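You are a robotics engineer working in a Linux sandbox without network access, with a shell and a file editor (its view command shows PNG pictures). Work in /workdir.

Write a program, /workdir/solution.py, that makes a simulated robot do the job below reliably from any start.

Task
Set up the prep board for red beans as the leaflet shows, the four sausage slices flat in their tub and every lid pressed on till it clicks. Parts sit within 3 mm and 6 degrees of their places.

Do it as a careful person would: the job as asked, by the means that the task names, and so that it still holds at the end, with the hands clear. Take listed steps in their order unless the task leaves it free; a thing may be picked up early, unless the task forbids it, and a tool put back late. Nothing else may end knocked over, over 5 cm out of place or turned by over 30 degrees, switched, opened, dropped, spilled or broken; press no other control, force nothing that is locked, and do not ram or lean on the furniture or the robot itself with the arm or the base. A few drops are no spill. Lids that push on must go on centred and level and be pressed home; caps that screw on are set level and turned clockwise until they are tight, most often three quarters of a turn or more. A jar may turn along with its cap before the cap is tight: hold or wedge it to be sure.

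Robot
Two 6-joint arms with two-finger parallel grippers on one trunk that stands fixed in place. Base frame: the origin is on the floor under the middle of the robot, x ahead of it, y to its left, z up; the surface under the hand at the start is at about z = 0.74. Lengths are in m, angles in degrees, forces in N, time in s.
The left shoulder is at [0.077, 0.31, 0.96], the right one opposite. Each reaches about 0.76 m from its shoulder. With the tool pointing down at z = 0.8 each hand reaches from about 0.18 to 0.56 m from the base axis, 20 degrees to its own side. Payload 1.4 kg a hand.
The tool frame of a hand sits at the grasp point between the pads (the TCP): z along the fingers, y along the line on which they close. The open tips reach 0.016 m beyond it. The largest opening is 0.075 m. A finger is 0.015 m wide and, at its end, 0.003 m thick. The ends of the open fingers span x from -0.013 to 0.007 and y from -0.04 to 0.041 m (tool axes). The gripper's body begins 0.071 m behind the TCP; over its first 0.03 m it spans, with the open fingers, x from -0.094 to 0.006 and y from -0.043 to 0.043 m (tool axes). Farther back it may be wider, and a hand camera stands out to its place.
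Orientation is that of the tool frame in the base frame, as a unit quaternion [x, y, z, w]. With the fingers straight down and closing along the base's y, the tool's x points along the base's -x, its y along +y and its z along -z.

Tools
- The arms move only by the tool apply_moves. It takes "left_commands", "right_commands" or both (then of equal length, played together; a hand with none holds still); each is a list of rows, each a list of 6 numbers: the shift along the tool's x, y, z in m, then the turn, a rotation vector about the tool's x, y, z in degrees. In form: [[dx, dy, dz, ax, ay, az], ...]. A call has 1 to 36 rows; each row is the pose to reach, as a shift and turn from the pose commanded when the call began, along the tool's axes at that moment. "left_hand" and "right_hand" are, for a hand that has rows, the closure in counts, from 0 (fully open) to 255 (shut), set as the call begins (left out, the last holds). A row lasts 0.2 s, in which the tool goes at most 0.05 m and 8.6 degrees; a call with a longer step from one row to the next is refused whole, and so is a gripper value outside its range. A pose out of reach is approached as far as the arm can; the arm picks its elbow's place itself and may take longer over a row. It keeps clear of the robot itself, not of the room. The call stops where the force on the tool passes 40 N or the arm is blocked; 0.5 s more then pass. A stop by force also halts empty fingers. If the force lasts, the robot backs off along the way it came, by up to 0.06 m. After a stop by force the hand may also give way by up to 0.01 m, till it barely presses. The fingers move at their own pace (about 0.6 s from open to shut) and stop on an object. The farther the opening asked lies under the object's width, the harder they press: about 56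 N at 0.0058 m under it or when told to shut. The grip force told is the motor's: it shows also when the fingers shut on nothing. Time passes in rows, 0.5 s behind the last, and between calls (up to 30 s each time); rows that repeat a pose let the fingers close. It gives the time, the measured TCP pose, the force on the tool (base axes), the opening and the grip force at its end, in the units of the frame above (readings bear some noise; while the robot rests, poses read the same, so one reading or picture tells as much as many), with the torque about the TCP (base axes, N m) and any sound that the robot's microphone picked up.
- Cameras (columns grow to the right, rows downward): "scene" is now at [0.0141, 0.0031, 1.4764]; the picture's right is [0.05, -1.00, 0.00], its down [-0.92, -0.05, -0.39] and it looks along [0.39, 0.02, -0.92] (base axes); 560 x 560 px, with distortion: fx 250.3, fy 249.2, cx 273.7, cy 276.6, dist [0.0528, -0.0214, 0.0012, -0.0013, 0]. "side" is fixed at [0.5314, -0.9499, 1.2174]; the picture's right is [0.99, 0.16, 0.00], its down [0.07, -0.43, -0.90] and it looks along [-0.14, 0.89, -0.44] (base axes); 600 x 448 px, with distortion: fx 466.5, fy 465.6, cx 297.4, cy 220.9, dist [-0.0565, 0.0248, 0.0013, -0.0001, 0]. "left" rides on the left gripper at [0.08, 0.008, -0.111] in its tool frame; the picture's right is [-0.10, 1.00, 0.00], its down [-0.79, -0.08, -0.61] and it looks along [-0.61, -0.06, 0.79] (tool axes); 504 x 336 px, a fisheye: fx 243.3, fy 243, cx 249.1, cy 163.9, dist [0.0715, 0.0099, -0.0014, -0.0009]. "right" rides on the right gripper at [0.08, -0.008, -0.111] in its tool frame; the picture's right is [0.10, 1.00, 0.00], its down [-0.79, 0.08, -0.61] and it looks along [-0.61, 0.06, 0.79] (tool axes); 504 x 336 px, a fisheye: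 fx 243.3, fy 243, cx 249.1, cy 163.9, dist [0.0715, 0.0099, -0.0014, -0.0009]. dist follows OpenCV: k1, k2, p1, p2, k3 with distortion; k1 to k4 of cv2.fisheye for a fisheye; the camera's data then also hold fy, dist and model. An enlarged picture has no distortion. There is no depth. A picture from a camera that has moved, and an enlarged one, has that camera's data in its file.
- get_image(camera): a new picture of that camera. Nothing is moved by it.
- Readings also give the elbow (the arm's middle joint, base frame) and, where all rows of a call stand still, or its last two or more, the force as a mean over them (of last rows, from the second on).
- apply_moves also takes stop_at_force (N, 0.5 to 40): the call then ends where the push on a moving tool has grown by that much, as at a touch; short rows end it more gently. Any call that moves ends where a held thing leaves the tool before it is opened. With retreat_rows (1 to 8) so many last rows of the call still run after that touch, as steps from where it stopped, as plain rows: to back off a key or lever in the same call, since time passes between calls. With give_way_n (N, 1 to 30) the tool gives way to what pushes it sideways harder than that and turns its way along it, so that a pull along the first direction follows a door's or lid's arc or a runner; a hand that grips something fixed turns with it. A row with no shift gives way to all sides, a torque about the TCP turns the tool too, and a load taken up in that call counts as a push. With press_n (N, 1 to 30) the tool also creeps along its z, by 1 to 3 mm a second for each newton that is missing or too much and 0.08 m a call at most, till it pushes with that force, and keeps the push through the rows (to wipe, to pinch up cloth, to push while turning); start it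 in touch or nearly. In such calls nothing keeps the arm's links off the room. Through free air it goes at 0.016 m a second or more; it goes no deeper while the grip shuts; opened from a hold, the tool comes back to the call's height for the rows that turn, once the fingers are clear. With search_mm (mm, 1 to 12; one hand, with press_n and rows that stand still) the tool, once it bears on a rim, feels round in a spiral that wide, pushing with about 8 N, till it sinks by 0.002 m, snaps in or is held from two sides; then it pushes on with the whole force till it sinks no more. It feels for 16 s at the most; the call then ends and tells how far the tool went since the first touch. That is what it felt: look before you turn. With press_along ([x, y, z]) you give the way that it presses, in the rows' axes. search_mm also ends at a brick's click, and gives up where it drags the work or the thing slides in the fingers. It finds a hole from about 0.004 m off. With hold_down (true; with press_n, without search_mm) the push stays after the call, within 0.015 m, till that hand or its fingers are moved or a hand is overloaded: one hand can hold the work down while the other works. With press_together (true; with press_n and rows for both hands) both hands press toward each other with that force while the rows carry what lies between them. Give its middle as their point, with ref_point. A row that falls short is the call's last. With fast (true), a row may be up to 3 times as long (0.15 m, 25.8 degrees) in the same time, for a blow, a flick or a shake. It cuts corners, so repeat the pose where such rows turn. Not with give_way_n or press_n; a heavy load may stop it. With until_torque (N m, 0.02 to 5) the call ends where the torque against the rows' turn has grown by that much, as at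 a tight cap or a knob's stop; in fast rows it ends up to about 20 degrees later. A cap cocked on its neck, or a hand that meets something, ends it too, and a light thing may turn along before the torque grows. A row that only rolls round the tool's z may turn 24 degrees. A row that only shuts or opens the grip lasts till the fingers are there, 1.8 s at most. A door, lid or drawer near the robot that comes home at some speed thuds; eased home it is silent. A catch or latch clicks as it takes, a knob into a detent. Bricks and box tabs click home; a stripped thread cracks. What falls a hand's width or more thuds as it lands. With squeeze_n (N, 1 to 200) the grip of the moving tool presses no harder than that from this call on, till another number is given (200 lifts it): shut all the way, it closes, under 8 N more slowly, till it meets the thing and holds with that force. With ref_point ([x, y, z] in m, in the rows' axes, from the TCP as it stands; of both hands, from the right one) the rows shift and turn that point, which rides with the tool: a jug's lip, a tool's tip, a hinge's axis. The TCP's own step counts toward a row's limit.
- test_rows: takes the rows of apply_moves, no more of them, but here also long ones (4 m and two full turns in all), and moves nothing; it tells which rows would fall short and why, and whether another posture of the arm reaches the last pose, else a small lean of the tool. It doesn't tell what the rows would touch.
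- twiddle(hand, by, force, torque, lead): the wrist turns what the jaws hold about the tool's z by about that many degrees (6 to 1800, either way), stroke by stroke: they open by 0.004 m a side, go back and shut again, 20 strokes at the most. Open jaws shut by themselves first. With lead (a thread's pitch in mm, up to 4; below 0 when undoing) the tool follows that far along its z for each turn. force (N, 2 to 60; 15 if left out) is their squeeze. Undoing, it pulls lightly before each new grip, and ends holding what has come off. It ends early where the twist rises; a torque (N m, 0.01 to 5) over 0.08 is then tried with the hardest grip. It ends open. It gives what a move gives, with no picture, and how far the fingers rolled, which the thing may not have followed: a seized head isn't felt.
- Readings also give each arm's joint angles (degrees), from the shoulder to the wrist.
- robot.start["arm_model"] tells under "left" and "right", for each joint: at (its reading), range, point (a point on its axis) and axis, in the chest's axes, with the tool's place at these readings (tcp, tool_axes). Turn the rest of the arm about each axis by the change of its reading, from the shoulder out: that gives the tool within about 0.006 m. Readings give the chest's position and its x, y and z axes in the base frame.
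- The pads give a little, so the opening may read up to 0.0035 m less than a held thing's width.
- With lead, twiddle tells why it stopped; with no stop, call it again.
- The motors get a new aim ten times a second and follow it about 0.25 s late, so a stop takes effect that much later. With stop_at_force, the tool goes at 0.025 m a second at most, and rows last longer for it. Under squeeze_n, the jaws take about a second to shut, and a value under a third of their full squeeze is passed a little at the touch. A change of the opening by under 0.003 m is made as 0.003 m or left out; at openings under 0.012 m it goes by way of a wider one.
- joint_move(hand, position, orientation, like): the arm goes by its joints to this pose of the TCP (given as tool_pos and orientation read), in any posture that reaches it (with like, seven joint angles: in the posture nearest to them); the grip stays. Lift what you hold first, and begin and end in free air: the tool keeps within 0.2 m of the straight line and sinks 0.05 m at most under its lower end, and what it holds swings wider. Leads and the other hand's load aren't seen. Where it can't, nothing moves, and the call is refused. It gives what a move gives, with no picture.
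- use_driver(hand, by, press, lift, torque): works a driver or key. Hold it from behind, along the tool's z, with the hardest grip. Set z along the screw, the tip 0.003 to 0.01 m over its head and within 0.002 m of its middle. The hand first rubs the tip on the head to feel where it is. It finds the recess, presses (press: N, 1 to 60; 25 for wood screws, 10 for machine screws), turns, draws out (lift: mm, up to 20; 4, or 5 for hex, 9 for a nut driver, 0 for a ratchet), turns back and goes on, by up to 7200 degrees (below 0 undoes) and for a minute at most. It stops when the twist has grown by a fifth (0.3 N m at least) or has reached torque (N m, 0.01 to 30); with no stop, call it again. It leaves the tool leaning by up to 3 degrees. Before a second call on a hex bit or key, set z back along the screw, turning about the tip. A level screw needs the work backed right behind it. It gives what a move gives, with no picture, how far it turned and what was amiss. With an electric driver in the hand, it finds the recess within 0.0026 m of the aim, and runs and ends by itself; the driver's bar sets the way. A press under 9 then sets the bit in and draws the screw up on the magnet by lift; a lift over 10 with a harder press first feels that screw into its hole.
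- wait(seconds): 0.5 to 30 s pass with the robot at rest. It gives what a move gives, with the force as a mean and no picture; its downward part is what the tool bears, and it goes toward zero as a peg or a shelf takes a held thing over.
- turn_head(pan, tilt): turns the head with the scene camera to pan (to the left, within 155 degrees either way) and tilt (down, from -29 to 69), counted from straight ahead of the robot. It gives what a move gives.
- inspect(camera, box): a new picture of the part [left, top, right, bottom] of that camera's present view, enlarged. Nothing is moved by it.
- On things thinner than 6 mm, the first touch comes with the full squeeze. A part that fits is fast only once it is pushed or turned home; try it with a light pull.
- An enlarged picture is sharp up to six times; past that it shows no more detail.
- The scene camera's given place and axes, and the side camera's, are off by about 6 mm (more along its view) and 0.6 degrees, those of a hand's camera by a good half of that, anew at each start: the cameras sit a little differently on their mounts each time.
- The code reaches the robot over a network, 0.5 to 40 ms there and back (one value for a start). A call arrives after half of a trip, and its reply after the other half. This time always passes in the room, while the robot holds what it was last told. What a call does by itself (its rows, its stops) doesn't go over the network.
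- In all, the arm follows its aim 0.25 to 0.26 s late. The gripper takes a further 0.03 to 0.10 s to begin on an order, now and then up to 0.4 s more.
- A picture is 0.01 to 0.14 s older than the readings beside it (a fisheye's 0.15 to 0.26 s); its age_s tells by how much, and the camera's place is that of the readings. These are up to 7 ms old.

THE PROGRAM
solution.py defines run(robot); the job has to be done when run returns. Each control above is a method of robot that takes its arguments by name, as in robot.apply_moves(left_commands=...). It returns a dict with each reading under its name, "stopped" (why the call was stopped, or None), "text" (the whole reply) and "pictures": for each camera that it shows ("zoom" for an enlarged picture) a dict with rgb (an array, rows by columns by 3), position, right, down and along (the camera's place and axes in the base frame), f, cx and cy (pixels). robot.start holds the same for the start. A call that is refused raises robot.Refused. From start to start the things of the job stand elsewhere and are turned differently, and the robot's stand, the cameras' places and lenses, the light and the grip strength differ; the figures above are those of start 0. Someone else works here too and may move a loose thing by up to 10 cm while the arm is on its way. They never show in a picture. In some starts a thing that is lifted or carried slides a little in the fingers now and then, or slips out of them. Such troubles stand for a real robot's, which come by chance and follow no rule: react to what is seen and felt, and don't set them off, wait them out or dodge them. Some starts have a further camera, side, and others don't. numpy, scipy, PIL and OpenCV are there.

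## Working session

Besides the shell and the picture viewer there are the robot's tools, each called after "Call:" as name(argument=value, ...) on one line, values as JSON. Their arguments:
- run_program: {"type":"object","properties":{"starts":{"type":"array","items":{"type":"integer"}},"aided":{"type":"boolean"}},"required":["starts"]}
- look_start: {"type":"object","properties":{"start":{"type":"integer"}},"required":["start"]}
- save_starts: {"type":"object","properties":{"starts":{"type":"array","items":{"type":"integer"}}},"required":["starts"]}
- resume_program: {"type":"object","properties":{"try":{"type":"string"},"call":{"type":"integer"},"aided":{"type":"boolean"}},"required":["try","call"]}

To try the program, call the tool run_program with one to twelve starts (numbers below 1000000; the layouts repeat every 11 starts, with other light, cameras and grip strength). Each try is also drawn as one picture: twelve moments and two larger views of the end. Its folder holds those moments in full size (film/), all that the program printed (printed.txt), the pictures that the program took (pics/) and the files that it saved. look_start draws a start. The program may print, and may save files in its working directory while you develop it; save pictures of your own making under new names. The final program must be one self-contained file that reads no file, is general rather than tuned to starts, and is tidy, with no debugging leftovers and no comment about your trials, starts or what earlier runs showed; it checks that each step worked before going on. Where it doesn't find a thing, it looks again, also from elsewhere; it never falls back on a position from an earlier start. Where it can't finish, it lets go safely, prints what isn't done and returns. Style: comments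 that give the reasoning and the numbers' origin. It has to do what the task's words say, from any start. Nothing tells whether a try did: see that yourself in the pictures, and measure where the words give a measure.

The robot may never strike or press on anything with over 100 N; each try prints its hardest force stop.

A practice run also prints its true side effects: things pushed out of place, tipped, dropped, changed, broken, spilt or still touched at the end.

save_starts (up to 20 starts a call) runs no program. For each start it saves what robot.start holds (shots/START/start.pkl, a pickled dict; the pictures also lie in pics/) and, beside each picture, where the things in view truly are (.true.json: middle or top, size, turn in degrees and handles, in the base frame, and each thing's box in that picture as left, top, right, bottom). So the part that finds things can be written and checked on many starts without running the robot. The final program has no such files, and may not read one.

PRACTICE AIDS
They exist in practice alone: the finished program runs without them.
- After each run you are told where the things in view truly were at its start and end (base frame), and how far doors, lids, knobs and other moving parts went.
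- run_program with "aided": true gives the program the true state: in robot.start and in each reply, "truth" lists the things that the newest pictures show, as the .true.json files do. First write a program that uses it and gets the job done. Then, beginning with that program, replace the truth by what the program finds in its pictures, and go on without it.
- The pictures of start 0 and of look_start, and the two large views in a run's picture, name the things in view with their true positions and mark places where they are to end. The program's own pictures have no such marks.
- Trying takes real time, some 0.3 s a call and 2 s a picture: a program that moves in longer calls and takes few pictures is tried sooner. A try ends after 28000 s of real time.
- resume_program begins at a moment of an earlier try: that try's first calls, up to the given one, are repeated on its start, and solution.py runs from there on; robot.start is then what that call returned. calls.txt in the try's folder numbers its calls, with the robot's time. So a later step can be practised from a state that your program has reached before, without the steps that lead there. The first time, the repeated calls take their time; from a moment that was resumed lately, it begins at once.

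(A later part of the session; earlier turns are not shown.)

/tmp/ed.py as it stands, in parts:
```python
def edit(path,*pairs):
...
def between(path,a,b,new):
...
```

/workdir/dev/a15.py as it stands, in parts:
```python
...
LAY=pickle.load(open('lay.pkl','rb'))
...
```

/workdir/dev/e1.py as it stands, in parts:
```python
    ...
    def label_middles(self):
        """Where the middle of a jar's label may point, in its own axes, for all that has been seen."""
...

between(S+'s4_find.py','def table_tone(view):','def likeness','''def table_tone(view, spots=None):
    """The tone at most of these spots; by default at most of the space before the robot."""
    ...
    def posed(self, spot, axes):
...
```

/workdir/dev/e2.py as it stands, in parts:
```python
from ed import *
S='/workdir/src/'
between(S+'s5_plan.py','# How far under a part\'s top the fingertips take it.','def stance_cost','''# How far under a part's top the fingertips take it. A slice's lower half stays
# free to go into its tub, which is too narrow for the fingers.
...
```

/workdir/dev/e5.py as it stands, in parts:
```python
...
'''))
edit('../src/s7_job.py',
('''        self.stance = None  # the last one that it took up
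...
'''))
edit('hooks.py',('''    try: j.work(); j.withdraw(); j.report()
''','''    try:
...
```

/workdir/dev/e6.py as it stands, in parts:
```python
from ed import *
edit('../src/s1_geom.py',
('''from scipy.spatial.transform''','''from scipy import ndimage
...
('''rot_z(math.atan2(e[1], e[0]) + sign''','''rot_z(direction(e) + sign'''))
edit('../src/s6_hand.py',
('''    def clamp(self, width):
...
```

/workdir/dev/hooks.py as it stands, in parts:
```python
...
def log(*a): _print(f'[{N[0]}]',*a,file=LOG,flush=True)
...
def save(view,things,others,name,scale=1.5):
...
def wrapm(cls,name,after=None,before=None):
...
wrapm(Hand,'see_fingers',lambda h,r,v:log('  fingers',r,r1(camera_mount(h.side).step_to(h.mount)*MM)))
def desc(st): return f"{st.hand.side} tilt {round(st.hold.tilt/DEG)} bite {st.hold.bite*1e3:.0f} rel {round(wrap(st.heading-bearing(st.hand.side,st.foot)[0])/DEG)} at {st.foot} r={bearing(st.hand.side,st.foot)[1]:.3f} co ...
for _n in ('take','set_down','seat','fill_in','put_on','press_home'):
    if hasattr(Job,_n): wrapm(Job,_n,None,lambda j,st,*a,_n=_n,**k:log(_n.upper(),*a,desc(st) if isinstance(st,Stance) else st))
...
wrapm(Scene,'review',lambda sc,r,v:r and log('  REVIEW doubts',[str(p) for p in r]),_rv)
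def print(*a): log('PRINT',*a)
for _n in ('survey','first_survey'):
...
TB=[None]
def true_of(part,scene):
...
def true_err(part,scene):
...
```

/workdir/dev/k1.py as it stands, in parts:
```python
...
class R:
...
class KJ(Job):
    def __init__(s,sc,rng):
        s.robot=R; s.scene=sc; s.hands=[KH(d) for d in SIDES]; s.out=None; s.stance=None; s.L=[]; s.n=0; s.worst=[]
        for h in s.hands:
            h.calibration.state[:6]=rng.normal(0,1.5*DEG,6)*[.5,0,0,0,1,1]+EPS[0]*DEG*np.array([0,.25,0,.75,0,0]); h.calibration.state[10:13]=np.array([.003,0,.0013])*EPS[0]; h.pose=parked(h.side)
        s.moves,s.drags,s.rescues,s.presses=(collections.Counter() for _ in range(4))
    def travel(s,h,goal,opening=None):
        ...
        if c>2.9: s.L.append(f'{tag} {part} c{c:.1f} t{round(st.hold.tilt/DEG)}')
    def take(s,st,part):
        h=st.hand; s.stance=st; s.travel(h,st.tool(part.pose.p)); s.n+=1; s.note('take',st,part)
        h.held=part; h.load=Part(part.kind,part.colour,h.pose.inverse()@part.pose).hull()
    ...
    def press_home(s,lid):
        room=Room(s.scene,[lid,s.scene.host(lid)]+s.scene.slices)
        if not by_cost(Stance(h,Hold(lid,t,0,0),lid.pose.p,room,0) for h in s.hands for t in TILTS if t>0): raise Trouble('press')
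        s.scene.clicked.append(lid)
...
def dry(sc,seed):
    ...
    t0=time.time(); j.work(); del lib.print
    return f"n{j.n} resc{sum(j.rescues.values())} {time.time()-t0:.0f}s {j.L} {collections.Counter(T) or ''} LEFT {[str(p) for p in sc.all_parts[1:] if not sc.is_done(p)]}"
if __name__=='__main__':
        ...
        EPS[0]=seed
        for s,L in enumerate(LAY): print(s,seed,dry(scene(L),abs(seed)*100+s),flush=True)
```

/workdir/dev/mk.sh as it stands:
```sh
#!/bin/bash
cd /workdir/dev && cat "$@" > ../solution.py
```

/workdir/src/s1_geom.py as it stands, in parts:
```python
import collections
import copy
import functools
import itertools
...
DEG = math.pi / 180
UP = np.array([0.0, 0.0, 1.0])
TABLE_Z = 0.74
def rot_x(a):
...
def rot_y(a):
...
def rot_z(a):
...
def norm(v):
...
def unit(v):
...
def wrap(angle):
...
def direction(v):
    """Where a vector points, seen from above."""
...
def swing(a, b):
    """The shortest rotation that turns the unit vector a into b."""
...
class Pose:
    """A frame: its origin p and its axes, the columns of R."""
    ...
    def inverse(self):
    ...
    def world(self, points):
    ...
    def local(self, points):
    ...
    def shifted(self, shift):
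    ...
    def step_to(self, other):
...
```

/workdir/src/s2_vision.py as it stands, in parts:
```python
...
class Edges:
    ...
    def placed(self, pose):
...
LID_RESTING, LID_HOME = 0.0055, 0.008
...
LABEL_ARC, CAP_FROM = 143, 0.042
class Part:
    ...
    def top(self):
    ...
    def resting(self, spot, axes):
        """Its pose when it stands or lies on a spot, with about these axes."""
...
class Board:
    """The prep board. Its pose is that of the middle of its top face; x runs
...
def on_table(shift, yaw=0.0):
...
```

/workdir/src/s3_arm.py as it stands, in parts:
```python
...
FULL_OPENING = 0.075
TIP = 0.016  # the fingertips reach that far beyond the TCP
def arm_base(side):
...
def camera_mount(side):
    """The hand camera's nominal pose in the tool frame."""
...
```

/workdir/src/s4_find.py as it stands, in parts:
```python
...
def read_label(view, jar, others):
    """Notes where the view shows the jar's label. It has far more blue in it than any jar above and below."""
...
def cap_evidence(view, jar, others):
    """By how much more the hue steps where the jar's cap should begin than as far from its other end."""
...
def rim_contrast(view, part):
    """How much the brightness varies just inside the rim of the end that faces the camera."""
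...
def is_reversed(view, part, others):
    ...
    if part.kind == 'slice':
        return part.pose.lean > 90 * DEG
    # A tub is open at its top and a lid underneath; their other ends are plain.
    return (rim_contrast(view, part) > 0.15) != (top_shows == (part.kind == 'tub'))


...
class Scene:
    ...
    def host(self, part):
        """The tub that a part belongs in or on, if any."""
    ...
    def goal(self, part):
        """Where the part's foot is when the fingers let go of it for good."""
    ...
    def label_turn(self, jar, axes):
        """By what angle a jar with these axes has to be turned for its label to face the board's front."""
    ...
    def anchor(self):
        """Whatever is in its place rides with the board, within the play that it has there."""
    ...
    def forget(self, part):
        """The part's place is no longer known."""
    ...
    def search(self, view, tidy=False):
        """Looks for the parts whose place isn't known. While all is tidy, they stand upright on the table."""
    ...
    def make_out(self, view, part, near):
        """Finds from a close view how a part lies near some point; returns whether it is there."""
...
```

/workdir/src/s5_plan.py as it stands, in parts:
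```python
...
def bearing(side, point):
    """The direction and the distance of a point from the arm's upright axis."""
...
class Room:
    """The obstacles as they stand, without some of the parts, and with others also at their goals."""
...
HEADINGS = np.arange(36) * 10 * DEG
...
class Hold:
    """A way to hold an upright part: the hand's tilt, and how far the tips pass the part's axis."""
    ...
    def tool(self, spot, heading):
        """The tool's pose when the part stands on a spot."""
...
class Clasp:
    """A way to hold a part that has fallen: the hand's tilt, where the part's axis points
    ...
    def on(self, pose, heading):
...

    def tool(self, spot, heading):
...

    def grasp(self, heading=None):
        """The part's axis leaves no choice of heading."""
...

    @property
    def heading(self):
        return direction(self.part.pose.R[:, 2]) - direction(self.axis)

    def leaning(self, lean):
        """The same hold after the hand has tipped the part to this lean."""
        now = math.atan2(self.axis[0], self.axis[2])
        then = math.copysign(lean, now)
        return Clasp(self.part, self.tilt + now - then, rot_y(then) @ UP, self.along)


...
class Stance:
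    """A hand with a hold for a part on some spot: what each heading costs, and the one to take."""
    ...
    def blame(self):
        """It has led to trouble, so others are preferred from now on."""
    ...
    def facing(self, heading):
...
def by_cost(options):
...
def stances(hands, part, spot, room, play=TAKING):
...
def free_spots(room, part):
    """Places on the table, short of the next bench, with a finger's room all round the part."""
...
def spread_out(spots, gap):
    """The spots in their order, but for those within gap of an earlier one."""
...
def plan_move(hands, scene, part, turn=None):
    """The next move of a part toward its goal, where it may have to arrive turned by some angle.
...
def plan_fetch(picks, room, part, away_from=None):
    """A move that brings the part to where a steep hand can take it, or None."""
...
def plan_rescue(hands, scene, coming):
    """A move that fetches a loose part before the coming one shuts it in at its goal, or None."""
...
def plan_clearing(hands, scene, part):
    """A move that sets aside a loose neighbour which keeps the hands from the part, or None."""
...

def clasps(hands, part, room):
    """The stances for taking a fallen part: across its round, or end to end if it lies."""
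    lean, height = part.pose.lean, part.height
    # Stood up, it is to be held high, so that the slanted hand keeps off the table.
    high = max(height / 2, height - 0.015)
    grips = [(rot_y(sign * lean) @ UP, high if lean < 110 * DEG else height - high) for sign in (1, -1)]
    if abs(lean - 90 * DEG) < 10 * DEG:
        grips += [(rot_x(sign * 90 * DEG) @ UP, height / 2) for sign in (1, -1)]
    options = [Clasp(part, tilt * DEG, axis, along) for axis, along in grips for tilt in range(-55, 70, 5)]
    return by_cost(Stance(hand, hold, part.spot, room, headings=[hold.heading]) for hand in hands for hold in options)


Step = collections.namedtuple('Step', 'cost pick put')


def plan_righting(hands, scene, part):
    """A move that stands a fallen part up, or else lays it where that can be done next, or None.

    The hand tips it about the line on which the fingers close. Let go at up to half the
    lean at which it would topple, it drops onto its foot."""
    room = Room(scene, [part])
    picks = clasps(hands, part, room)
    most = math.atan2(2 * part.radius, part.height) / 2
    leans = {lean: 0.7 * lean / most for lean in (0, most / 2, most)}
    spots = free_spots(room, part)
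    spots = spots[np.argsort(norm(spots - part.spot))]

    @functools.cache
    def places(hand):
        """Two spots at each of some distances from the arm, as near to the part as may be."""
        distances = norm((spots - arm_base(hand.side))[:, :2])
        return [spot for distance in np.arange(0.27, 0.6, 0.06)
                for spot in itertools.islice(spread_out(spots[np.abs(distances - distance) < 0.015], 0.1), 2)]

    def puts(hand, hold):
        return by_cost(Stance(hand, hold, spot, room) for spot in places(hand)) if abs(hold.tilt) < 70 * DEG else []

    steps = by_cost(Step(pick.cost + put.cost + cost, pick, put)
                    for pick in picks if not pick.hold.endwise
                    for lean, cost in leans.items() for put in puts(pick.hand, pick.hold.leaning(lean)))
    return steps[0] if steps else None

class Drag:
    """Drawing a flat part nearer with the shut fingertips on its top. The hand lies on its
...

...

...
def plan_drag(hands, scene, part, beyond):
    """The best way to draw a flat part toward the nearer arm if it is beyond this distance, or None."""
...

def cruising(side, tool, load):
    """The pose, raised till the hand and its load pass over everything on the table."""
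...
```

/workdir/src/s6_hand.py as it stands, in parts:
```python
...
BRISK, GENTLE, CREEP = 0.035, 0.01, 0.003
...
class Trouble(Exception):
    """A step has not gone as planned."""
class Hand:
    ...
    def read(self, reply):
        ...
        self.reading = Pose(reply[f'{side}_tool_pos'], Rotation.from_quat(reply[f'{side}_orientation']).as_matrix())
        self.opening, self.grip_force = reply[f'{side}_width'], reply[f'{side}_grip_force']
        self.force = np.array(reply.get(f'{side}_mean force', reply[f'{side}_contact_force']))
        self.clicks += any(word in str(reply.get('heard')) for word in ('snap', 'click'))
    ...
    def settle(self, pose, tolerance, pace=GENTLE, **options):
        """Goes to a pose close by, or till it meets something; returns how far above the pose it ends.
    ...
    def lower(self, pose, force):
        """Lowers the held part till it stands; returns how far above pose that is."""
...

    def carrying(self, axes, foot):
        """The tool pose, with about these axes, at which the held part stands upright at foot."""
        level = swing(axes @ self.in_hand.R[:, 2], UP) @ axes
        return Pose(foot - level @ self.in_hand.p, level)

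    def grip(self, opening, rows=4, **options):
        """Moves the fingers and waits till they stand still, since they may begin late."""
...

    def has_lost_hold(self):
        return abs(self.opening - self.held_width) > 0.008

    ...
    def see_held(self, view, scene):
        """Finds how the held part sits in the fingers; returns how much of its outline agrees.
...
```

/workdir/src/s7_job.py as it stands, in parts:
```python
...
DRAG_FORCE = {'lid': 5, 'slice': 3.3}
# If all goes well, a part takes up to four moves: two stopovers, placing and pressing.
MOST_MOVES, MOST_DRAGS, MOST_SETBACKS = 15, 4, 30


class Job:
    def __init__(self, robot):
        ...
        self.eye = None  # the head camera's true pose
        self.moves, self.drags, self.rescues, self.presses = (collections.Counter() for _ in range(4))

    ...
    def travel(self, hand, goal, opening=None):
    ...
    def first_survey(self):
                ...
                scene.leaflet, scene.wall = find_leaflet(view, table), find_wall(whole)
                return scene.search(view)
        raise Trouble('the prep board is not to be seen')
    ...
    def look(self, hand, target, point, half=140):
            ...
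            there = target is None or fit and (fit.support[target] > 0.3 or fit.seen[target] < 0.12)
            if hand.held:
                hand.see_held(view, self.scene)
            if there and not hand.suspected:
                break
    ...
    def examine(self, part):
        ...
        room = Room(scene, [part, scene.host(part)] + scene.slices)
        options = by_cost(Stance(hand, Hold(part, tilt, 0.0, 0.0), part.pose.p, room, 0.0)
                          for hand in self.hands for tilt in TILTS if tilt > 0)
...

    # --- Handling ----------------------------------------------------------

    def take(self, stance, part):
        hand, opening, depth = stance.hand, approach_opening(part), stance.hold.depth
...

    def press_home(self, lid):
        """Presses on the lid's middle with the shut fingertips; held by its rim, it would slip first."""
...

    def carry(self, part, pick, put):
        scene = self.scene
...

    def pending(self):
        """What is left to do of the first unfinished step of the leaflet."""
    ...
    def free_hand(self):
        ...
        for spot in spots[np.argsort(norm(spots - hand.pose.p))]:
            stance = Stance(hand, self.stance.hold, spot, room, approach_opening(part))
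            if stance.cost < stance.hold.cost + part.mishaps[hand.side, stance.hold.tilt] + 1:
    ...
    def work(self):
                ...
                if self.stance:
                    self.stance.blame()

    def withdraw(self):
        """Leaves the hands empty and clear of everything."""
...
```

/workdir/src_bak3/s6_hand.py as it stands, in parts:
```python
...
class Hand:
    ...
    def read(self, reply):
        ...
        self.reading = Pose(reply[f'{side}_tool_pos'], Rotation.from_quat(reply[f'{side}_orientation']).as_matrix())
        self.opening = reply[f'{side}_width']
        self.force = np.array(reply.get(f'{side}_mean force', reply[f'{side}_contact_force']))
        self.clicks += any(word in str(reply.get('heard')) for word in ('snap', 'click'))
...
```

```bash
cd /workdir/dev; cat > e3.py <<'E'
from ed import *
S='/workdir/src/'
between(S+'s5_plan.py','    def grasp(self, heading=None):','    def leaning','''    @property
    def headings(self):
        """Unless the part stands on its head, its axis leaves no choice."""
        return HEADINGS if self.axis[2] < -0.97 else [direction(self.part.pose.R[:, 2]) - direction(self.axis)]

    def grasp(self, heading):
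        return self.on(self.part.pose, min(self.headings, key=lambda other: abs(wrap(other - heading))))

''')
between(S+'s5_plan.py','def clasps(','class Drag','''def clasps(hands, part, room):
    """The stances for taking a fallen part: across its round, or end to end if it lies."""
    lean, height = min(part.pose.lean, 179 * DEG), part.height
    # It is held near the end that is to be uppermost, so that the slanted hand keeps off the table.
    inset = min(0.015, height / 4)
    grips = [(rot_y(sign * lean) @ UP, height - inset if lean < 110 * DEG else inset) for sign in (1, -1)]
    if abs(lean - 90 * DEG) < 10 * DEG:
        grips += [(rot_x(sign * 90 * DEG) @ UP, height / 2) for sign in (1, -1)]
    options = [Clasp(part, tilt * DEG, axis, along) for axis, along in grips for tilt in range(-55, 70, 5)]
    return by_cost(Stance(hand, hold, part.spot, room, headings=hold.headings) for hand in hands for hold in options)


Step = collections.namedtuple('Step', 'cost pick put')


def plan_righting(hands, scene, part):
    """A move that stands a fallen part up, or else lays it where that can be done next, or None.

    The hand tips it about the line on which the fingers close."""
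    room = Room(scene, [part])
    picks = clasps(hands, part, room)
    spots = free_spots(room, part)
    spots = spots[np.argsort(norm(spots - part.spot))]

    def puts(hand, hold):
        """Stances on two spots, as near to the part as may be, at each of some distances from the arm."""
        distances = norm((spots - arm_base(hand.side))[:, :2])
        for distance in np.arange(0.27, 0.6, 0.06) if abs(hold.tilt) < 70 * DEG else ():
            for spot in itertools.islice(spread_out(spots[np.abs(distances - distance) < 0.015], 0.1), 2):
                yield Stance(hand, hold, spot, room)

    def standing_up(pick):
        # Let go at up to half the lean at which it would topple, it drops onto its foot.
        most = math.atan2(2 * part.radius, part.height) / 2
        for share in () if pick.hold.endwise else (0, 0.5, 1):
            for put in puts(pick.hand, pick.hold.leaning(share * most)):
                yield Step(pick.cost + put.cost + 0.7 * share, pick, put)

    def laying_down(pick):
        for put in puts(pick.hand, pick.hold if pick.hold.endwise else pick.hold.leaning(90 * DEG)):
            # The hand can tip it up best at 0.28 m if its top points away from the arm, else at 0.48 m.
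            azimuth, distance = bearing(pick.hand.side, put.spot)
            away = np.cos(HEADINGS + direction(put.hold.axis) - azimuth)
            put.costs += ((distance - 0.38 + 0.1 * away) / 0.06) ** 2
            yield Step(pick.cost + put.cost, pick, put.facing(HEADINGS[put.costs.argmin()]))

    for steps in (standing_up, laying_down):
        found = by_cost(step for pick in picks for step in steps(pick))
        if found:
            return found[0]
    return None


''')
edit(S+'s5_plan.py',
('''def cruising(side''','''def plan_look(hands, scene, part, liking):
    """A stance from which an empty hand has a close, slanting view of a part, or None.

    liking tells for each heading by how much it is preferred."""
    room, options = Room(scene), []
    for hand, tilt in itertools.product(hands, (5, 20, 35, 50)):
        stance = Stance(hand, Hold(part, tilt * DEG, -0.06, -0.03), part.spot, room, FULL_OPENING)
        stance.costs -= liking
        options.append(stance.facing(HEADINGS[stance.costs.argmin()]))
    return next(iter(by_cost(options)), None)


def cruising(side'''))

edit(S+'s6_hand.py',
("""        self.opening, self.grip_force = reply[f'{side}_width'], reply[f'{side}_grip_force']
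""","""        self.opening = reply[f'{side}_width']
"""),
('''    def carrying(self, axes, foot):
        """The tool pose, with about these axes, at which the held part stands upright at foot."""
        level = swing(axes @ self.in_hand.R[:, 2], UP) @ axes
        return Pose(foot - level @ self.in_hand.p, level)
''','''    def carrying(self, stance, spot):
        """The tool pose at which the held part rests on a spot as the stance has it, however it has slid."""
        axes = stance.tool(spot).R @ self.in_hand.R
        axes = swing(axes[:, 2], rot_z(stance.heading) @ stance.hold.axis) @ axes
        return self.held.posed(spot, axes) @ self.in_hand.inverse()
'''),
('''    def has_lost_hold(self):
''','''    def close_on(self, part, width):
        """Shuts the fingers on a part; returns whether they hold something of about this width."""
        # A slice dents from about 7 N on, and the first touch passes the squeeze that is asked for.
        with contextlib.suppress(Trouble):
            # Pushed over from one finger to the other, a part may seem to leave them.
            self.grip(0, 7, squeeze_n=2 if part.kind == 'slice' else 15)
        if self.reply['stopped']:
            self.grip(0, 7)
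        # The pads centre it and square it up.
        pose = self.pose.inverse() @ part.pose
        axis = pose.R[:, 2]
        square = unit(axis * ((0, 1, 0) if abs(axis[1]) > 0.7 else (1, 0, 1)))
        self.in_hand = Pose((pose.p + axis * part.height / 2) * (1, 0, 1) - square * part.height / 2,
                            swing(axis, square) @ pose.R)
        self.held_width = self.opening
        if width - (0.012 if part.kind == 'slice' and width > part.height else 0.005) < self.opening < width + 0.005:
            self.held = part
        return self.held is part

    def has_lost_hold(self):
'''))
edit(S+'s1_geom.py',('import copy\n','import contextlib\nimport copy\n'))

edit(S+'s7_job.py',
('return scene.search(view)','return scene.search(view, tidy=True)'),
('''            if hand.held:
                hand.see_held(view, self.scene)
            if there and''','''            jar, support = target, fit and target and fit.support[target] * (fit.seen[target] > 0.3)
            if hand.held:
                jar, support = hand.held, hand.see_held(view, self.scene)
            if support and support > 0.55 and jar.kind == 'jar' and not (jar.fallen or hand.suspected):
                read_label(view, jar, self.scene.things)
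            if there and'''),
('''Stance(hand, Hold(part, tilt, 0.0, 0.0), part.pose.p, room, 0.0)''','''Stance(hand, Hold(part, tilt, 0.0, 0.0), part.pose.p, room, -2 * part.radius)'''),
('''    # --- Handling ----------------------------------------------------------
''','''    def inspect(self, part):
        """Makes out how a part lies that has been dropped or has given trouble."""
        scene, near = self.scene, part.middle
        # Along its axis, the camera sees one of its ends.
        along = np.abs(np.cos(HEADINGS - direction(part.pose.R[:, 2]))) * math.sin(part.pose.lean)
        stance = plan_look(self.hands, scene, part, 2 * along)
        part.unsure = False
        if not stance:
            return
        stance.blame()
        self.travel(stance.hand, stance.tool(part.spot), FULL_OPENING)
        scene.forget(part)
        self.look(stance.hand, None, near, 0)
        if not scene.make_out(self.look(stance.hand, None, near), part, near):
            part.pose, part.unsure = None, True
            part.mirages.append(near)

    def find_label(self, jar):
        """Looks at a jar from where an end of its label is likeliest to show; returns whether there is such a place."""
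        middles = np.array([direction(middle) for middle in jar.label_middles() @ jar.pose.R.T])
        # The camera is on the side away from the heading, and shows 40 degrees to either side well.
        off = np.abs(wrap(np.subtract.outer(HEADINGS + math.pi, middles)))
        chance = (np.abs(off - LABEL_ARC / 2 * DEG) < 40 * DEG).mean(1)
        stance = plan_look(self.hands, self.scene, jar, np.where(chance > 0.2, 3 * chance, -math.inf))
        if stance:
            stance.blame()
            self.travel(stance.hand, stance.tool(jar.spot), FULL_OPENING)
            self.look(stance.hand, jar, jar.middle, 0)
            self.look(stance.hand, jar, jar.middle, 70)
        return bool(stance)

    # --- Handling ----------------------------------------------------------
'''))
between(S+'s7_job.py','    def take(self','    def press_home','''    def take(self, stance):
        hand, hold, part = stance.hand, stance.hold, stance.hold.part
        self.stance = stance
        self.travel(hand, hold.grasp(stance.heading), stance.opening)
        for half in (0, 140, 140, 140):
            self.look(hand, part, part.middle, half)
            hover = hold.grasp(stance.heading).shifted(UP * (hold.depth + 0.012))
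            if half and norm(hover.p - hand.pose.p) < 0.005:
                break
            hand.settle(hover, 0.003, rest=3)
        grasp = hold.grasp(stance.heading)
        hand.settle(grasp.shifted(UP * (hold.depth + 0.005)), 0.0018)
        if hand.settle(grasp, 0.0015, 0.005, stop_at_force=8) > min(0.009, 0.45 * hold.depth):
            raise Trouble(f'the fingers did not get down round the {part}')
        if not hand.close_on(part, hold.width):
            hand.grip(stance.opening)
            raise Trouble(f'the fingers did not close on the {part}')

    def line_up(self, hand, target, aim, height):
        """Brings the hand to this height over the pose aim(), which pictures of the target refine."""
        self.travel(hand, aim())
        self.look(hand, target, aim().world(hand.in_hand.p), 0)
        for _ in range(3):
            hand.settle(aim().shifted(UP * (height + 0.006)), 0.003, rest=3)
            self.look(hand, target, aim().world(hand.in_hand.p))
            miss = hand.held.pose.step_to(aim() @ hand.in_hand)
            if norm(miss[:2]) < 0.004 and norm(miss[3:5]) < 2.5 * DEG:
                break
        hand.settle(aim().shifted(UP * height), 0.0009, CREEP)
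        return aim()

    def let_go(self, stance):
        hand, part = stance.hand, stance.hand.held
        if hand.has_lost_hold():
            raise Trouble(f'the {part} has left the fingers')
        hand.grip(stance.opening)
        part.pose, hand.held = hand.pose @ hand.in_hand, None

    def set_down(self, stance):
        hand, part = stance.hand, stance.hand.held
        self.travel(hand, hand.carrying(stance, stance.spot))
        self.look(hand, None, stance.spot, 0)
        down = hand.carrying(stance, stance.spot)
        hand.settle(down.shifted(UP * 0.012), 0.002)
        hand.lower(down, 5)
        self.let_go(stance)
        part.pose = part.resting(np.r_[part.spot[:2], TABLE_Z], part.pose.R)
        part.doubt, part.unsure = on_table(0.003), isinstance(stance.hold, Clasp)

    def seat(self, stance):
        hand, part, scene = stance.hand, stance.hand.held, self.scene
        planned = stance.heading

        def aim():
            if self.minds_label(part):
                axes = hand.carrying(stance, stance.spot).R @ hand.in_hand.R
                stance.heading += scene.label_turn(part, axes)
                if abs(stance.heading - planned) > 15 * DEG:
                    raise Trouble(f'the label of the {part} is not where it was thought to be')
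            return hand.carrying(stance, scene.board.seat(part))

        for _ in range(3):
            if hand.lower(self.line_up(hand, scene.board, aim, Board.DEPTH + 0.004), 8) < Board.DEPTH / 2:
                return self.let_go(stance)
        raise Trouble(f'the {part} does not go into its recess')

    def fill_in(self, stance):
        hand = stance.hand
        tub = self.scene.host(hand.held)
        down = self.line_up(hand, tub, lambda: hand.carrying(stance, tub.top), 0.005)
        # Opened inside the tub's mouth, the fingertips would take hold of it.
        tips = down.world([(x, y, TIP) for x in (-0.0045, 0.007) for y in (-0.02, 0.02)])[:, 2].min()
        hand.settle(down.shifted(UP * (tub.top[2] + 0.0045 - tips)), 0.0009, CREEP)
        self.let_go(stance)
        if hand.opening < stance.opening - 0.002:
            hand.grip(hand.opening - 0.006)

    def put_on(self, stance):
        hand, lid, scene = stance.hand, stance.hand.held, self.scene
        clicks = hand.clicks
        down = self.line_up(hand, scene.host(lid), lambda: hand.carrying(stance, scene.goal(lid)), LID_RESTING + 0.003)
        hand.lower(down, 6)
        self.let_go(stance)
        self.presses[lid] = 0
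        if hand.clicks > clicks:
            scene.clicked.append(lid)

''')
between(S+'s7_job.py','    def carry(self','    def pending','''    def carry(self, move):
        scene, part = self.scene, move.pick.hold.part
        self.take(move.pick)
        if not move.put.for_good:
            return self.set_down(move.put)
        {'tub': self.seat, 'jar': self.seat, 'slice': self.fill_in, 'lid': self.put_on}[part.kind](move.put)
        scene.placed.append(part)
        scene.anchor()
        # Only four slices that all lie flat bring the last one to just under the tub's rim.
        if part.kind == 'slice' and all(map(scene.is_done, scene.slices)) and not self.confirm(part):
            scene.forget(part)
            raise Trouble('the last slice does not lie flat on the other three')

    def minds_label(self, part):
        """A jar is to show its label as on the leaflet. If that fails again and again, it goes in as it is."""
        return part.kind == 'jar' and self.moves[part] < MOST_MOVES - 6

    def tidy_up(self):
        """Makes one move for a part that is not ready to be taken; returns whether there was one."""
        scene, hands = self.scene, self.hands
        for part in (part for part in scene.loose if self.mends[part] < MOST_MENDS):
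            room, action = Room(scene, [part]), None
            if part.unsure:
                action = functools.partial(self.inspect, part)
            elif part.astray:
                move = (plan_righting(hands, scene, part) if part.fallen
                        else plan_fetch(stances(hands, part, part.pose.p, room), room, part))
                action = move and functools.partial(self.carry, move)
            if not action and not part.fallen:
                # From 0.68 m on, a grasp needs a straight elbow, or the camera nearly on the
                # table. Such parts are drawn in first, while little stands in the arm's way.
                drag = self.drags[part] < MOST_DRAGS and plan_drag(hands, scene, part, 0.68)
                action = drag and functools.partial(self.draw_in, drag, part)
            if action:
                self.mends[part] += 1
                action()
                return True
        return False

    def bring_on(self, part):
        """Makes one move that brings a part nearer to its place; returns whether there was one."""
        scene, hands, turn = self.scene, self.hands, None
        if self.minds_label(part):
            if not part.label_known and self.find_label(part):
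                return True
            turn = scene.label_turn(part, part.pose.R)
        if turn is None or part.label_known:
            move = plan_move(hands, scene, part, turn)
        else:
            room = Room(scene, [part])
            move = plan_fetch(stances(hands, part, part.pose.p, room), room, part)
        if move and move.put.for_good and self.rescues[part] < 3:
            rescue = plan_rescue(hands, scene, part)
            self.rescues[part] += bool(rescue)
            move = rescue or move
        drag = not move and self.drags[part] < MOST_DRAGS and plan_drag(hands, scene, part, 0.6)
        if move:
            self.carry(move)
        elif drag:
            self.draw_in(drag, part)
        return bool(move or drag)

    def advance(self, todo):
        """Makes one move that brings one of these parts on."""
        for part in todo:
            if part in self.scene.placed:
                self.moves[part] += 1
                return self.press_home(part)
        if self.tidy_up():
            return
        for part in (part for part in todo if part.pose is not None and not part.fallen):
            self.moves[part] += 1
            if self.bring_on(part):
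                return
            self.moves[part] -= 1
        part = todo[0]
        self.moves[part] += 3
        if part.pose is None:
            return self.seek(part)
        clearing = plan_clearing(self.hands, self.scene, part)
        if not clearing:
            part.unsure = True
            raise Trouble(f'there is no way to bring the {part} to its place')
        self.carry(clearing)

''')
edit(S+'s7_job.py',
("""# If all goes well, a part takes up to four moves: two stopovers, placing and pressing.
MOST_MOVES, MOST_DRAGS, MOST_SETBACKS = 15, 4, 30
""","""# If all goes well, a part takes up to six moves: looks at its label, stopovers, placing and pressing.
MOST_MOVES, MOST_MENDS, MOST_DRAGS, MOST_SETBACKS = 24, 20, 4, 30
"""),
("self.moves, self.drags, self.rescues, self.presses = (collections.Counter() for _ in range(4))","self.moves, self.mends, self.drags, self.rescues, self.presses = (collections.Counter() for _ in range(5))"),
("Stance(hand, self.stance.hold, spot, room, approach_opening(part))","Stance(hand, self.stance.hold, spot, room)"),
("""                    self.stance.blame()
""","""                    self.stance.blame()
                    self.stance.hold.part.unsure = True
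"""))
edit(S+'s4_find.py',("""        return part.pose.lean > 90 * DEG
""","""        return not top_shows and part.pose.lean > 75 * DEG
"""))
s=open('hooks.py').read()
s=s.replace('st.foot','st.spot').replace("def desc(st): return f\"{st.hand.side} tilt","def desc(st): return f\"{st.hold.part} {type(st.hold).__name__} {st.hand.side} tilt")
s=s.replace("def print(*a)","""def lab(j,p):
    c=true_of(p,j.scene); m=p.label_middles()
    if not c: return ''
    return f"label known={p.label_known} n={len(m)} err={wrap(direction(p.pose.R@m.mean(0))-direction(j.scene.board.pose.R[:,0])+direction(TB[0].R[:,0])-(c[1]['yaw']-90)*DEG)/DEG:.1f}"
wrapm(Job,'find_label',lambda j,r,p:log('FIND_LABEL',p,r,lab(j,p)))
wrapm(Job,'let_go',None,lambda j,st:st.hand.held.kind=='jar' and log('  letting go',lab(j,st.hand.held),'heading',round(st.heading/DEG)))
wrapm(Job,'inspect',lambda j,r,p:log('INSPECTED',p,'none' if p.pose is None else f'{p.middle} lean {p.pose.lean/DEG:.0f} dir {direction(p.pose.R[:,2])/DEG:.0f} {true_err(p,j.scene)}'),lambda j,p:log('INSPECT',p,p.middle,round(p.pose.lean/DEG)))
wrapm(Scene,'make_out',lambda sc,r,v,p,near:(log('  made out',r,p.pose and (round(float(cap_evidence(v,p,sc.things)),2),round(float(rim_contrast(v,p)),2))),p.pose and save(v,[p],sc.things,f'm{N[0]:04d}')))
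def print(*a)""")
open('hooks.py','w').write(s)
s=open('k1.py').read()
s=s.replace('st.foot','st.spot').replace('s.moves,s.drags,s.rescues,s.presses=(collections.Counter() for _ in range(4))','s.moves,s.mends,s.drags,s.rescues,s.presses=(collections.Counter() for _ in range(5))')
s=s.replace("""    def take(s,st,part):
        h=st.hand; s.stance=st; s.travel(h,st.tool(part.pose.p));""","""    def look(s,h,t,*a):
        if t is not None and t.kind=='jar':
            s.looks+=1; eye=direction(t.pose.local(h.pose.world(camera_mount(h.side).p))); a=np.arange(360)*DEG
            seen=abs(wrap(a-eye))<48*DEG; t.label[seen]=np.where(abs(wrap(a-t.truelabel))<71.5*DEG,1,-1)[seen]
    def take(s,st):
        part=st.hold.part; h=st.hand; s.stance=st; s.travel(h,st.hold.grasp(st.heading)); h.in_hand=h.pose.inverse()@part.pose; s.look(h,part); s.nj+=part.kind=='jar';""")
s=s.replace("p.pose=Pose(st.spot); h.held=None","p.pose=h.pose@h.in_hand; h.held=None").replace("s.worst=[]","s.worst=[]; s.looks=s.nj=0\n        for p in sc.jars: p.truelabel=rng.uniform(0,6.28)").replace("lid.pose.p,room,0)","lid.pose.p,room,-2*lid.radius)")
s=s.replace('''return f"n{j.n} ''','''return f"n{j.n} nj{j.nj} looks{(j.looks-j.nj)//2} {[round(sc.label_turn(p,p.pose.R)/DEG) for p in sc.jars]} ''').replace("for s,L in enumerate(LAY): print","for s,L in list(enumerate(LAY))[int(__import__('os').environ.get('A',0))::2]: print")
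open('k1.py','w').write(s)
E
python3 e3.py && (A=0 python3 k1.py 0 > k0.out 2>&1 & A=1 python3 k1.py 0 > k1.out 2>&1; wait; cat k0.out k1.out)
```

```text
0 0 n19 nj5 looks8 [-1, 1, 3, 2] resc0 77s []  LEFT []
2 0 n19 nj7 looks6 [0, -3, 1, 1] resc0 61s ['drag green lid']  LEFT []
4 0 n18 nj6 looks9 [5, 0, 3, 5] resc0 78s ['drag white lid']  LEFT []
6 0 n17 nj5 looks5 [-4, -4, -3, -5] resc0 92s []  LEFT []
8 0 n17 nj5 looks6 [-4, -1, -1, 0] resc0 64s []  LEFT []
10 0 n20 nj6 looks9 [-2, -3, 4, -2] resc0 71s []  LEFT []
1 0 n21 nj6 looks11 [-4, -2, -2, -1] resc1 62s ['drag white lid']  LEFT []
3 0 n18 nj6 looks6 [4, 0, -3, -4] resc0 56s ['drag green lid']  LEFT []
5 0 n22 nj6 looks5 [-4, -5, 1, 3] resc0 66s []  LEFT []
7 0 n17 nj5 looks6 [2, 4, -2, -4] resc0 87s []  LEFT []
9 0 n18 nj5 looks5 [2, 2, -2, 5] resc0 58s ['drag red lid', 'drag sausage slice']  LEFT []
```

```bash
cd /workdir/dev; sed -i "s/for _n in ('take','set_down'/for _n in ('take','set_down'/" hooks.py; ./mk.sh ../src/s*.py hooks.py
```

```text
(no output)
```

Call:
run_program(starts=[51,52,53], aided=true)

```text
start 51: the program ran to its end; ended at 1000 s after 509 calls; force stops 0; side effects: none; picture: runs/035_start51/film.png
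truly, at the start (base frame, m): prep board middle [0.438, 0.044, 0.751], turned -172.0 degrees; celery tub middle [0.696, 0.233, 0.77], turned -139.0 degrees; pepper tub middle [0.4, 0.33, 0.77], turned 59.0 degrees; onion tub middle [0.563, -0.146, 0.77], turned 4.0 degrees; sausage tub middle [0.633, 0.423, 0.77], turned -8.0 degrees; cajun seasoning jar middle [0.382, 0.195, 0.768], turned 164.0 degrees; black pepper jar middle [0.615, 0.208, 0.768], turned 22.0 degrees; bouillon jar middle [0.565, 0.352, 0.768], turned 18.0 degrees; thyme jar middle [0.53, 0.21, 0.768], turned -24.0 degrees; thick sausage slice middle [0.523, -0.488, 0.746], turned 78.0 degrees; thick sausage slice middle [0.29, -0.276, 0.746], turned -121.0 degrees; thick sausage slice middle [0.442, -0.305, 0.75], turned -135.0 degrees; thick sausage slice middle [0.431, -0.125, 0.746], turned 170.0 degrees; tub lid middle [0.644, -0.266, 0.747], turned -14.0 degrees; tub lid middle [0.751, -0.373, 0.747], turned -35.0 degrees; tub lid middle [0.388, -0.481, 0.747], turned 43.0 degrees
truly, at the end (base frame, m): prep board middle [0.438, 0.044, 0.751], turned -172.0 degrees; celery tub middle [0.563, 0.019, 0.778], turned -159.0 degrees; pepper tub middle [0.484, 0.009, 0.778], turned 49.0 degrees; onion tub middle [0.404, -0.003, 0.778], turned 14.0 degrees; sausage tub middle [0.324, -0.014, 0.778], turned -68.0 degrees; cajun seasoning jar middle [0.551, 0.095, 0.776], turned -171.0 degrees; black pepper jar middle [0.473, 0.086, 0.776], turned -48.0 degrees; bouillon jar middle [0.394, 0.075, 0.776], turned -173.0 degrees; thyme jar middle [0.315, 0.064, 0.776], turned -172.0 degrees; thick sausage slice middle [0.324, -0.012, 0.758], turned 129.0 degrees; thick sausage slice middle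 [0.324, -0.015, 0.771], turned -161.0 degrees; thick sausage slice middle [0.325, -0.013, 0.783], turned -114.0 degrees; thick sausage slice middle [0.324, -0.013, 0.796], turned -150.0 degrees; tub lid middle [0.563, 0.019, 0.807], turned 16.0 degrees; tub lid middle [0.484, 0.009, 0.807], turned 4.0 degrees; tub lid middle [0.404, -0.003, 0.807], turned 84.0 degrees

start 52: the program ran to its end; ended at 1157 s after 556 calls; force stops 0; side effects: none; picture: runs/035_start52/film.png
truly, at the start (base frame, m): prep board middle [0.448, 0.09, 0.751], turned 175.0 degrees; celery tub middle [0.784, 0.444, 0.77], turned -166.0 degrees; pepper tub middle [0.677, 0.241, 0.77], turned 61.0 degrees; onion tub middle [0.392, 0.373, 0.77], turned 46.0 degrees; sausage tub middle [0.458, 0.511, 0.77], turned -140.0 degrees; cajun seasoning jar middle [0.643, 0.602, 0.768], turned 180.0 degrees; black pepper jar middle [0.468, 0.242, 0.768], turned 80.0 degrees; bouillon jar middle [0.396, 0.593, 0.768], turned -67.0 degrees; thyme jar middle [0.667, 0.096, 0.768], turned -63.0 degrees; thick sausage slice middle [0.562, -0.411, 0.746], turned 172.0 degrees; thick sausage slice middle [0.536, -0.166, 0.75], turned 131.0 degrees; thick sausage slice middle [0.667, 0.026, 0.746], turned 44.0 degrees; thick sausage slice middle [0.417, -0.253, 0.746], turned 114.0 degrees; tub lid middle [0.707, -0.073, 0.747], turned 36.0 degrees; tub lid middle [0.687, -0.379, 0.747], turned -133.0 degrees; tub lid middle [0.531, -0.308, 0.747], turned 60.0 degrees
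truly, at the end (base frame, m): prep board middle [0.448, 0.09, 0.751], turned 175.0 degrees; celery tub middle [0.564, 0.038, 0.778], turned -146.0 degrees; pepper tub middle [0.484, 0.046, 0.778], turned 40.0 degrees; onion tub middle [0.404, 0.052, 0.778], turned 36.0 degrees; sausage tub middle [0.325, 0.06, 0.778], turned -160.0 degrees; cajun seasoning jar middle [0.571, 0.116, 0.776], turned 177.0 degrees; black pepper jar middle [0.491, 0.122, 0.776], turned 173.0 degrees; bouillon jar middle [0.412, 0.131, 0.776], turned 173.0 degrees; thyme jar middle [0.333, 0.138, 0.776], turned 172.0 degrees; thick sausage slice middle [0.325, 0.06, 0.758], turned -137.0 degrees; thick sausage slice middle [0.327, 0.061, 0.796], turned 162.0 degrees; thick sausage slice middle [0.325, 0.06, 0.771], turned 5.0 degrees; thick sausage slice middle [0.325, 0.059, 0.783], turned 112.0 degrees; tub lid middle [0.564, 0.038, 0.807], turned 44.0 degrees; tub lid middle [0.484, 0.046, 0.807], turned -113.0 degrees; tub lid middle [0.404, 0.052, 0.807], turned 61.0 degrees

start 53: the program ran to its end; ended at 1174 s after 555 calls; force stops 0; side effects: none; picture: runs/035_start53/film.png
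truly, at the start (base frame, m): prep board middle [0.514, -0.135, 0.751], turned -94.0 degrees; celery tub middle [0.582, 0.08, 0.77], turned 179.0 degrees; pepper tub middle [0.521, 0.341, 0.77], turned -35.0 degrees; onion tub middle [0.353, 0.129, 0.77], turned -142.0 degrees; sausage tub middle [0.469, 0.117, 0.77], turned 102.0 degrees; cajun seasoning jar middle [0.32, 0.236, 0.768], turned 97.0 degrees; black pepper jar middle [0.558, 0.16, 0.768], turned -146.0 degrees; bouillon jar middle [0.667, 0.222, 0.768], turned -5.0 degrees; thyme jar middle [0.508, 0.254, 0.768], turned -37.0 degrees; thick sausage slice middle [0.747, -0.425, 0.746], turned -60.0 degrees; thick sausage slice middle [0.332, -0.344, 0.746], turned 25.0 degrees; thick sausage slice middle [0.435, -0.531, 0.746], turned 90.0 degrees; thick sausage slice middle [0.358, -0.003, 0.746], turned -89.0 degrees; tub lid middle [0.611, -0.369, 0.747], turned -88.0 degrees; tub lid middle [0.497, -0.652, 0.747], turned 45.0 degrees; tub lid middle [0.608, -0.65, 0.747], turned 83.0 degrees
truly, at the end (base frame, m): prep board middle [0.514, -0.135, 0.751], turned -94.0 degrees; celery tub middle [0.565, -0.018, 0.778], turned -171.0 degrees; pepper tub middle [0.56, -0.099, 0.778], turned -137.0 degrees; onion tub middle [0.553, -0.178, 0.778], turned -152.0 degrees; sausage tub middle [0.548, -0.258, 0.778], turned 102.0 degrees; cajun seasoning jar middle [0.486, -0.013, 0.776], turned -104.0 degrees; black pepper jar middle [0.48, -0.093, 0.776], turned -94.0 degrees; bouillon jar middle [0.475, -0.172, 0.776], turned -95.0 degrees; thyme jar middle [0.469, -0.253, 0.776], turned -95.0 degrees; thick sausage slice middle [0.55, -0.26, 0.771], turned -47.0 degrees; thick sausage slice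 middle [0.548, -0.258, 0.796], turned 74.0 degrees; thick sausage slice middle [0.549, -0.259, 0.758], turned 124.0 degrees; thick sausage slice middle [0.549, -0.259, 0.783], turned -159.0 degrees; tub lid middle [0.565, -0.018, 0.807], turned -29.0 degrees; tub lid middle [0.56, -0.099, 0.807], turned 135.0 degrees; tub lid middle [0.553, -0.178, 0.807], turned 173.0 degrees
```

```bash
cd /workdir/dev; python3 sm.py 035; for s in 51 52 53; do echo == $s; grep -E "FIND_LABEL|letting go|TAKE .* jar|SEAT .*jar|SET_DOWN .*jar|INSPECT" ../runs/035_start$s/log.txt | sed -E 's/ at \[.*r=/ r=/; s/ Hold//; s/bite . //' | cut -c1-110; done
```

```text
== 035_start51 [509] END []
[27]DRAW; [32]STRO; [135] REVIEW doubts ['brown jar']; [135] FORGET brown jar [0.5314 0.2123 0.74 ] False; [215]ex sau 0.89/0 0; [239]low -1.5; [243]ex yel 0.6/0 0; [271]low 1.4; [275]ex gre 0.42/1 8; [298] held white lid 0.57 SUSPECT [-3.2, 0.5, 4.0, -0.1, -3.8, 0.0] chang; [307]low -1.6; [311]ex whi 0.66/1 0; [337]low -0.8; [341]ex red 0.44/2 0
== 035_start52 [556] END []
[201]ex sau 0.89/0 0; [223]low 1.6; [227]ex yel 0.53/11 12; [230]STRO; [236]ex yel 0.61/0 0; [239]STRO; [248]DRAW; [253]STRO; [262]DRAW; [266]STRO; [293]low -0.9; [297]ex gre 0.54/1 0; [320]low -1.1; [324]ex whi 0.6/0 0; [353]low 0.7; [357]ex red 0.44/2 0; [386] held orange jar 0.69 SUSPECT [0.3, -0.2, 2.5, -0.1, 8.0, 0.2] chang; [495] T right hand stopped in row 7 (right hand): the held; [502] FORGET brown jar [ 0.3294 -0.0748 0.758 ] False; [519] held brown jar 0.51 SUSPECT [2.0, -0.3, 2.5, -0.0, 4.5, -0.0] chang; [527] FORGET brown jar [0.3217 0.3204 0.74 ] False
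== 035_start53 [555] END []
[27]DRAW; [32]STRO; [42]DRAW; [46]STRO; [55]DRAW; [59]STRO; [68]DRAW; [72]STRO; [81]DRAW; [85]STRO; [127] held green tub 0.53 SUSPECT [-0.8, -0.6, 7.4, -0.1, -2.1, 0.0] chan; [199] REVIEW doubts ['black jar']; [199] FORGET black jar [0.5633 0.1632 0.74 ] False; [235] held sausage slice 0.57 SUSPECT [2.1, 0.2, 1.8, 0.0, 2.9, -0.1] cha; [294]ex sau 0.54/0 0; [316]low 1.4; [320]ex yel 0.61/0 0; [346]low -1.8; [350]ex gre 0.38/1 0; [374]low -0.9; [378]ex whi 0.65/1 0; [403]low -1.0; [407]ex red 0.66/1 0
== 51
[357] FIND_LABEL orange jar True label known=True n=3 err=-2.0
[357] TAKE orange jar left tilt 18 rel -22 r=0.339 cost 0.2
[366] SEAT orange jar left tilt 18 rel 12 r=0.532 cost 1.0
[377]   letting go label known=True n=3 err=-1.9 heading 345
[382] FIND_LABEL black jar True label known=False n=189 err=90.2
[385] FIND_LABEL black jar True label known=False n=189 err=90.2
[388] FIND_LABEL black jar True label known=False n=189 err=90.2
[391] FIND_LABEL black jar True label known=False n=189 err=90.2
[395] FIND_LABEL black jar True label known=False n=189 err=90.2
[398] FIND_LABEL black jar True label known=False n=189 err=90.2
[401] FIND_LABEL black jar True label known=False n=189 err=90.2
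[405] FIND_LABEL black jar True label known=False n=189 err=90.2
[408] FIND_LABEL black jar True label known=False n=189 err=90.2
[411] FIND_LABEL black jar True label known=False n=189 err=90.2
[415] FIND_LABEL black jar True label known=False n=189 err=90.2
[418] FIND_LABEL black jar True label known=False n=189 err=90.2
[421] FIND_LABEL black jar True label known=False n=189 err=90.2
[425] FIND_LABEL black jar True label known=False n=189 err=90.2
[428] FIND_LABEL black jar True label known=False n=189 err=90.2
[431] FIND_LABEL black jar True label known=False n=189 err=90.2
[435] FIND_LABEL black jar True label known=False n=189 err=90.2
[435] TAKE black jar left tilt 24 rel 9 r=0.562 cost 0.7
[444] SEAT black jar left tilt 24 rel -43 r=0.464 cost 1.0
[453]   letting go label known=True n=3 err=3.0 heading 290
[458] FIND_LABEL yellow jar True label known=True n=4 err=4.2
[458] TAKE yellow jar left tilt 18 rel 64 r=0.508 cost 0.2
[469] SEAT yellow jar left tilt 18 rel -86 r=0.402 cost 0.9
[480]   letting go label known=True n=3 err=0.7 heading 239
[485] FIND_LABEL brown jar True label known=True n=3 err=1.9
[485] TAKE brown jar left tilt 18 rel 37 r=0.522 cost 0.2
[494] SEAT brown jar left tilt 18 rel -87 r=0.347 cost 0.8
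[502]   letting go label known=True n=3 err=-1.2 heading 237
== 52
[373] FIND_LABEL orange jar True label known=True n=4 err=-3.4
[373] TAKE orange jar left tilt 46 rel 2 r=0.653 cost 1.2
[383] SET_DOWN orange jar left tilt 46 rel 12 r=0.546 cost 1.1
[390]   letting go label known=True n=5 err=-2.8 heading 20
[391] TAKE orange jar left tilt 24 rel -28 r=0.546 cost 0.3
[402] SEAT orange jar left tilt 24 rel 11 r=0.540 cost 1.2
[411]   letting go label known=True n=3 err=-3.2 heading 343
[416] FIND_LABEL black jar True label known=False n=101 err=-2.6
[419] FIND_LABEL black jar True label known=True n=3 err=3.4
[419] TAKE black jar left tilt 10 rel -51 r=0.407 cost 0.1
[428] SEAT black jar left tilt 10 rel 53 r=0.463 cost 0.7
[437]   letting go label known=True n=4 err=1.6 heading 33
[442] FIND_LABEL yellow jar True label known=False n=27 err=3.9
[446] FIND_LABEL yellow jar True label known=True n=3 err=-1.1
[446] TAKE yellow jar left tilt 10 rel -11 r=0.442 cost 0.2
[455] SEAT yellow jar left tilt 10 rel -63 r=0.388 cost 0.7
[462]   letting go label known=True n=3 err=1.9 heading 273
[467] FIND_LABEL brown jar True label known=True n=3 err=1.0
[467] TAKE brown jar left tilt 42 rel -11 r=0.639 cost 1.1
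[475] SET_DOWN brown jar left tilt 42 rel -69 r=0.528 cost 0.9
[481]   letting go label known=True n=3 err=0.4 heading 230
[482] TAKE brown jar right tilt 18 rel 42 r=0.295 cost 0.2
[493] SEAT brown jar right tilt 18 rel -8 r=0.507 cost 0.8
[501] INSPECT brown jar [ 0.3196 -0.0485  0.758 ] 90
[504] INSPECTED brown jar [ 0.3182 -0.0489  0.7536] lean 87 dir 111 | est-true [-1.5, 1.5, -4.4] tilt 90
[504] TAKE brown jar Clasp left tilt 30 rel -16 r=0.434 cost 0.7
[515] SET_DOWN brown jar Clasp left tilt -49 rel 96 r=0.261 cost 0.9
[524]   letting go label known=False n=132 err=14.5 heading 100
[525] INSPECT brown jar [0.3217 0.3204 0.768 ] 0
[529] INSPECTED brown jar [0.321  0.3297 0.768 ] lean 0 dir -144 | est-true [-1.0, -0.9, -0.0] tilt 0
[532] FIND_LABEL brown jar True label known=True n=3 err=-0.4
[532] TAKE brown jar left tilt 10 rel 93 r=0.264 cost 0.2
[540] SEAT brown jar left tilt 10 rel -58 r=0.316 cost 0.7
[548]   letting go label known=True n=3 err=3.0 heading 271
== 53
[424] FIND_LABEL orange jar True label known=False n=101 err=-34.0
[428] FIND_LABEL orange jar True label known=True n=3 err=3.0
[428] TAKE orange jar left tilt 0 rel 42 r=0.271 cost 0.1
[438] SET_DOWN orange jar left tilt 0 rel -25 r=0.416 cost 0.1
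[443]   letting go label known=True n=3 err=6.4 heading 300
[444] TAKE orange jar right tilt 18 rel 53 r=0.495 cost 0.3
[455] SEAT orange jar right tilt 18 rel -34 r=0.520 cost 0.8
[463]   letting go label known=True n=3 err=10.3 heading -4
[469] FIND_LABEL black jar True label known=True n=6 err=1.0
[469] TAKE black jar left tilt 29 rel -59 r=0.542 cost 0.5
[479] SEAT black jar left tilt 29 rel 13 r=0.579 cost 1.3
[487]   letting go label known=True n=3 err=-0.2 heading 332
[492] FIND_LABEL yellow jar True label known=True n=3 err=2.4
[492] TAKE yellow jar left tilt 42 rel 37 r=0.619 cost 1.0
[502] SEAT yellow jar left tilt 42 rel -12 r=0.632 cost 2.1
[512]   letting go label known=True n=3 err=0.0 heading 299
[517] FIND_LABEL brown jar True label known=True n=3 err=1.5
[517] TAKE brown jar left tilt 10 rel -15 r=0.456 cost 0.1
[525] SET_DOWN brown jar left tilt 10 rel 11 r=0.397 cost 0.1
[530]   letting go label known=True n=3 err=0.8 heading 330
[531] TAKE brown jar right tilt 10 rel 1 r=0.454 cost 0.1
[541] SEAT brown jar right tilt 10 rel -7 r=0.418 cost 0.8
[548]   letting go label known=True n=3 err=1.3 heading 2
```

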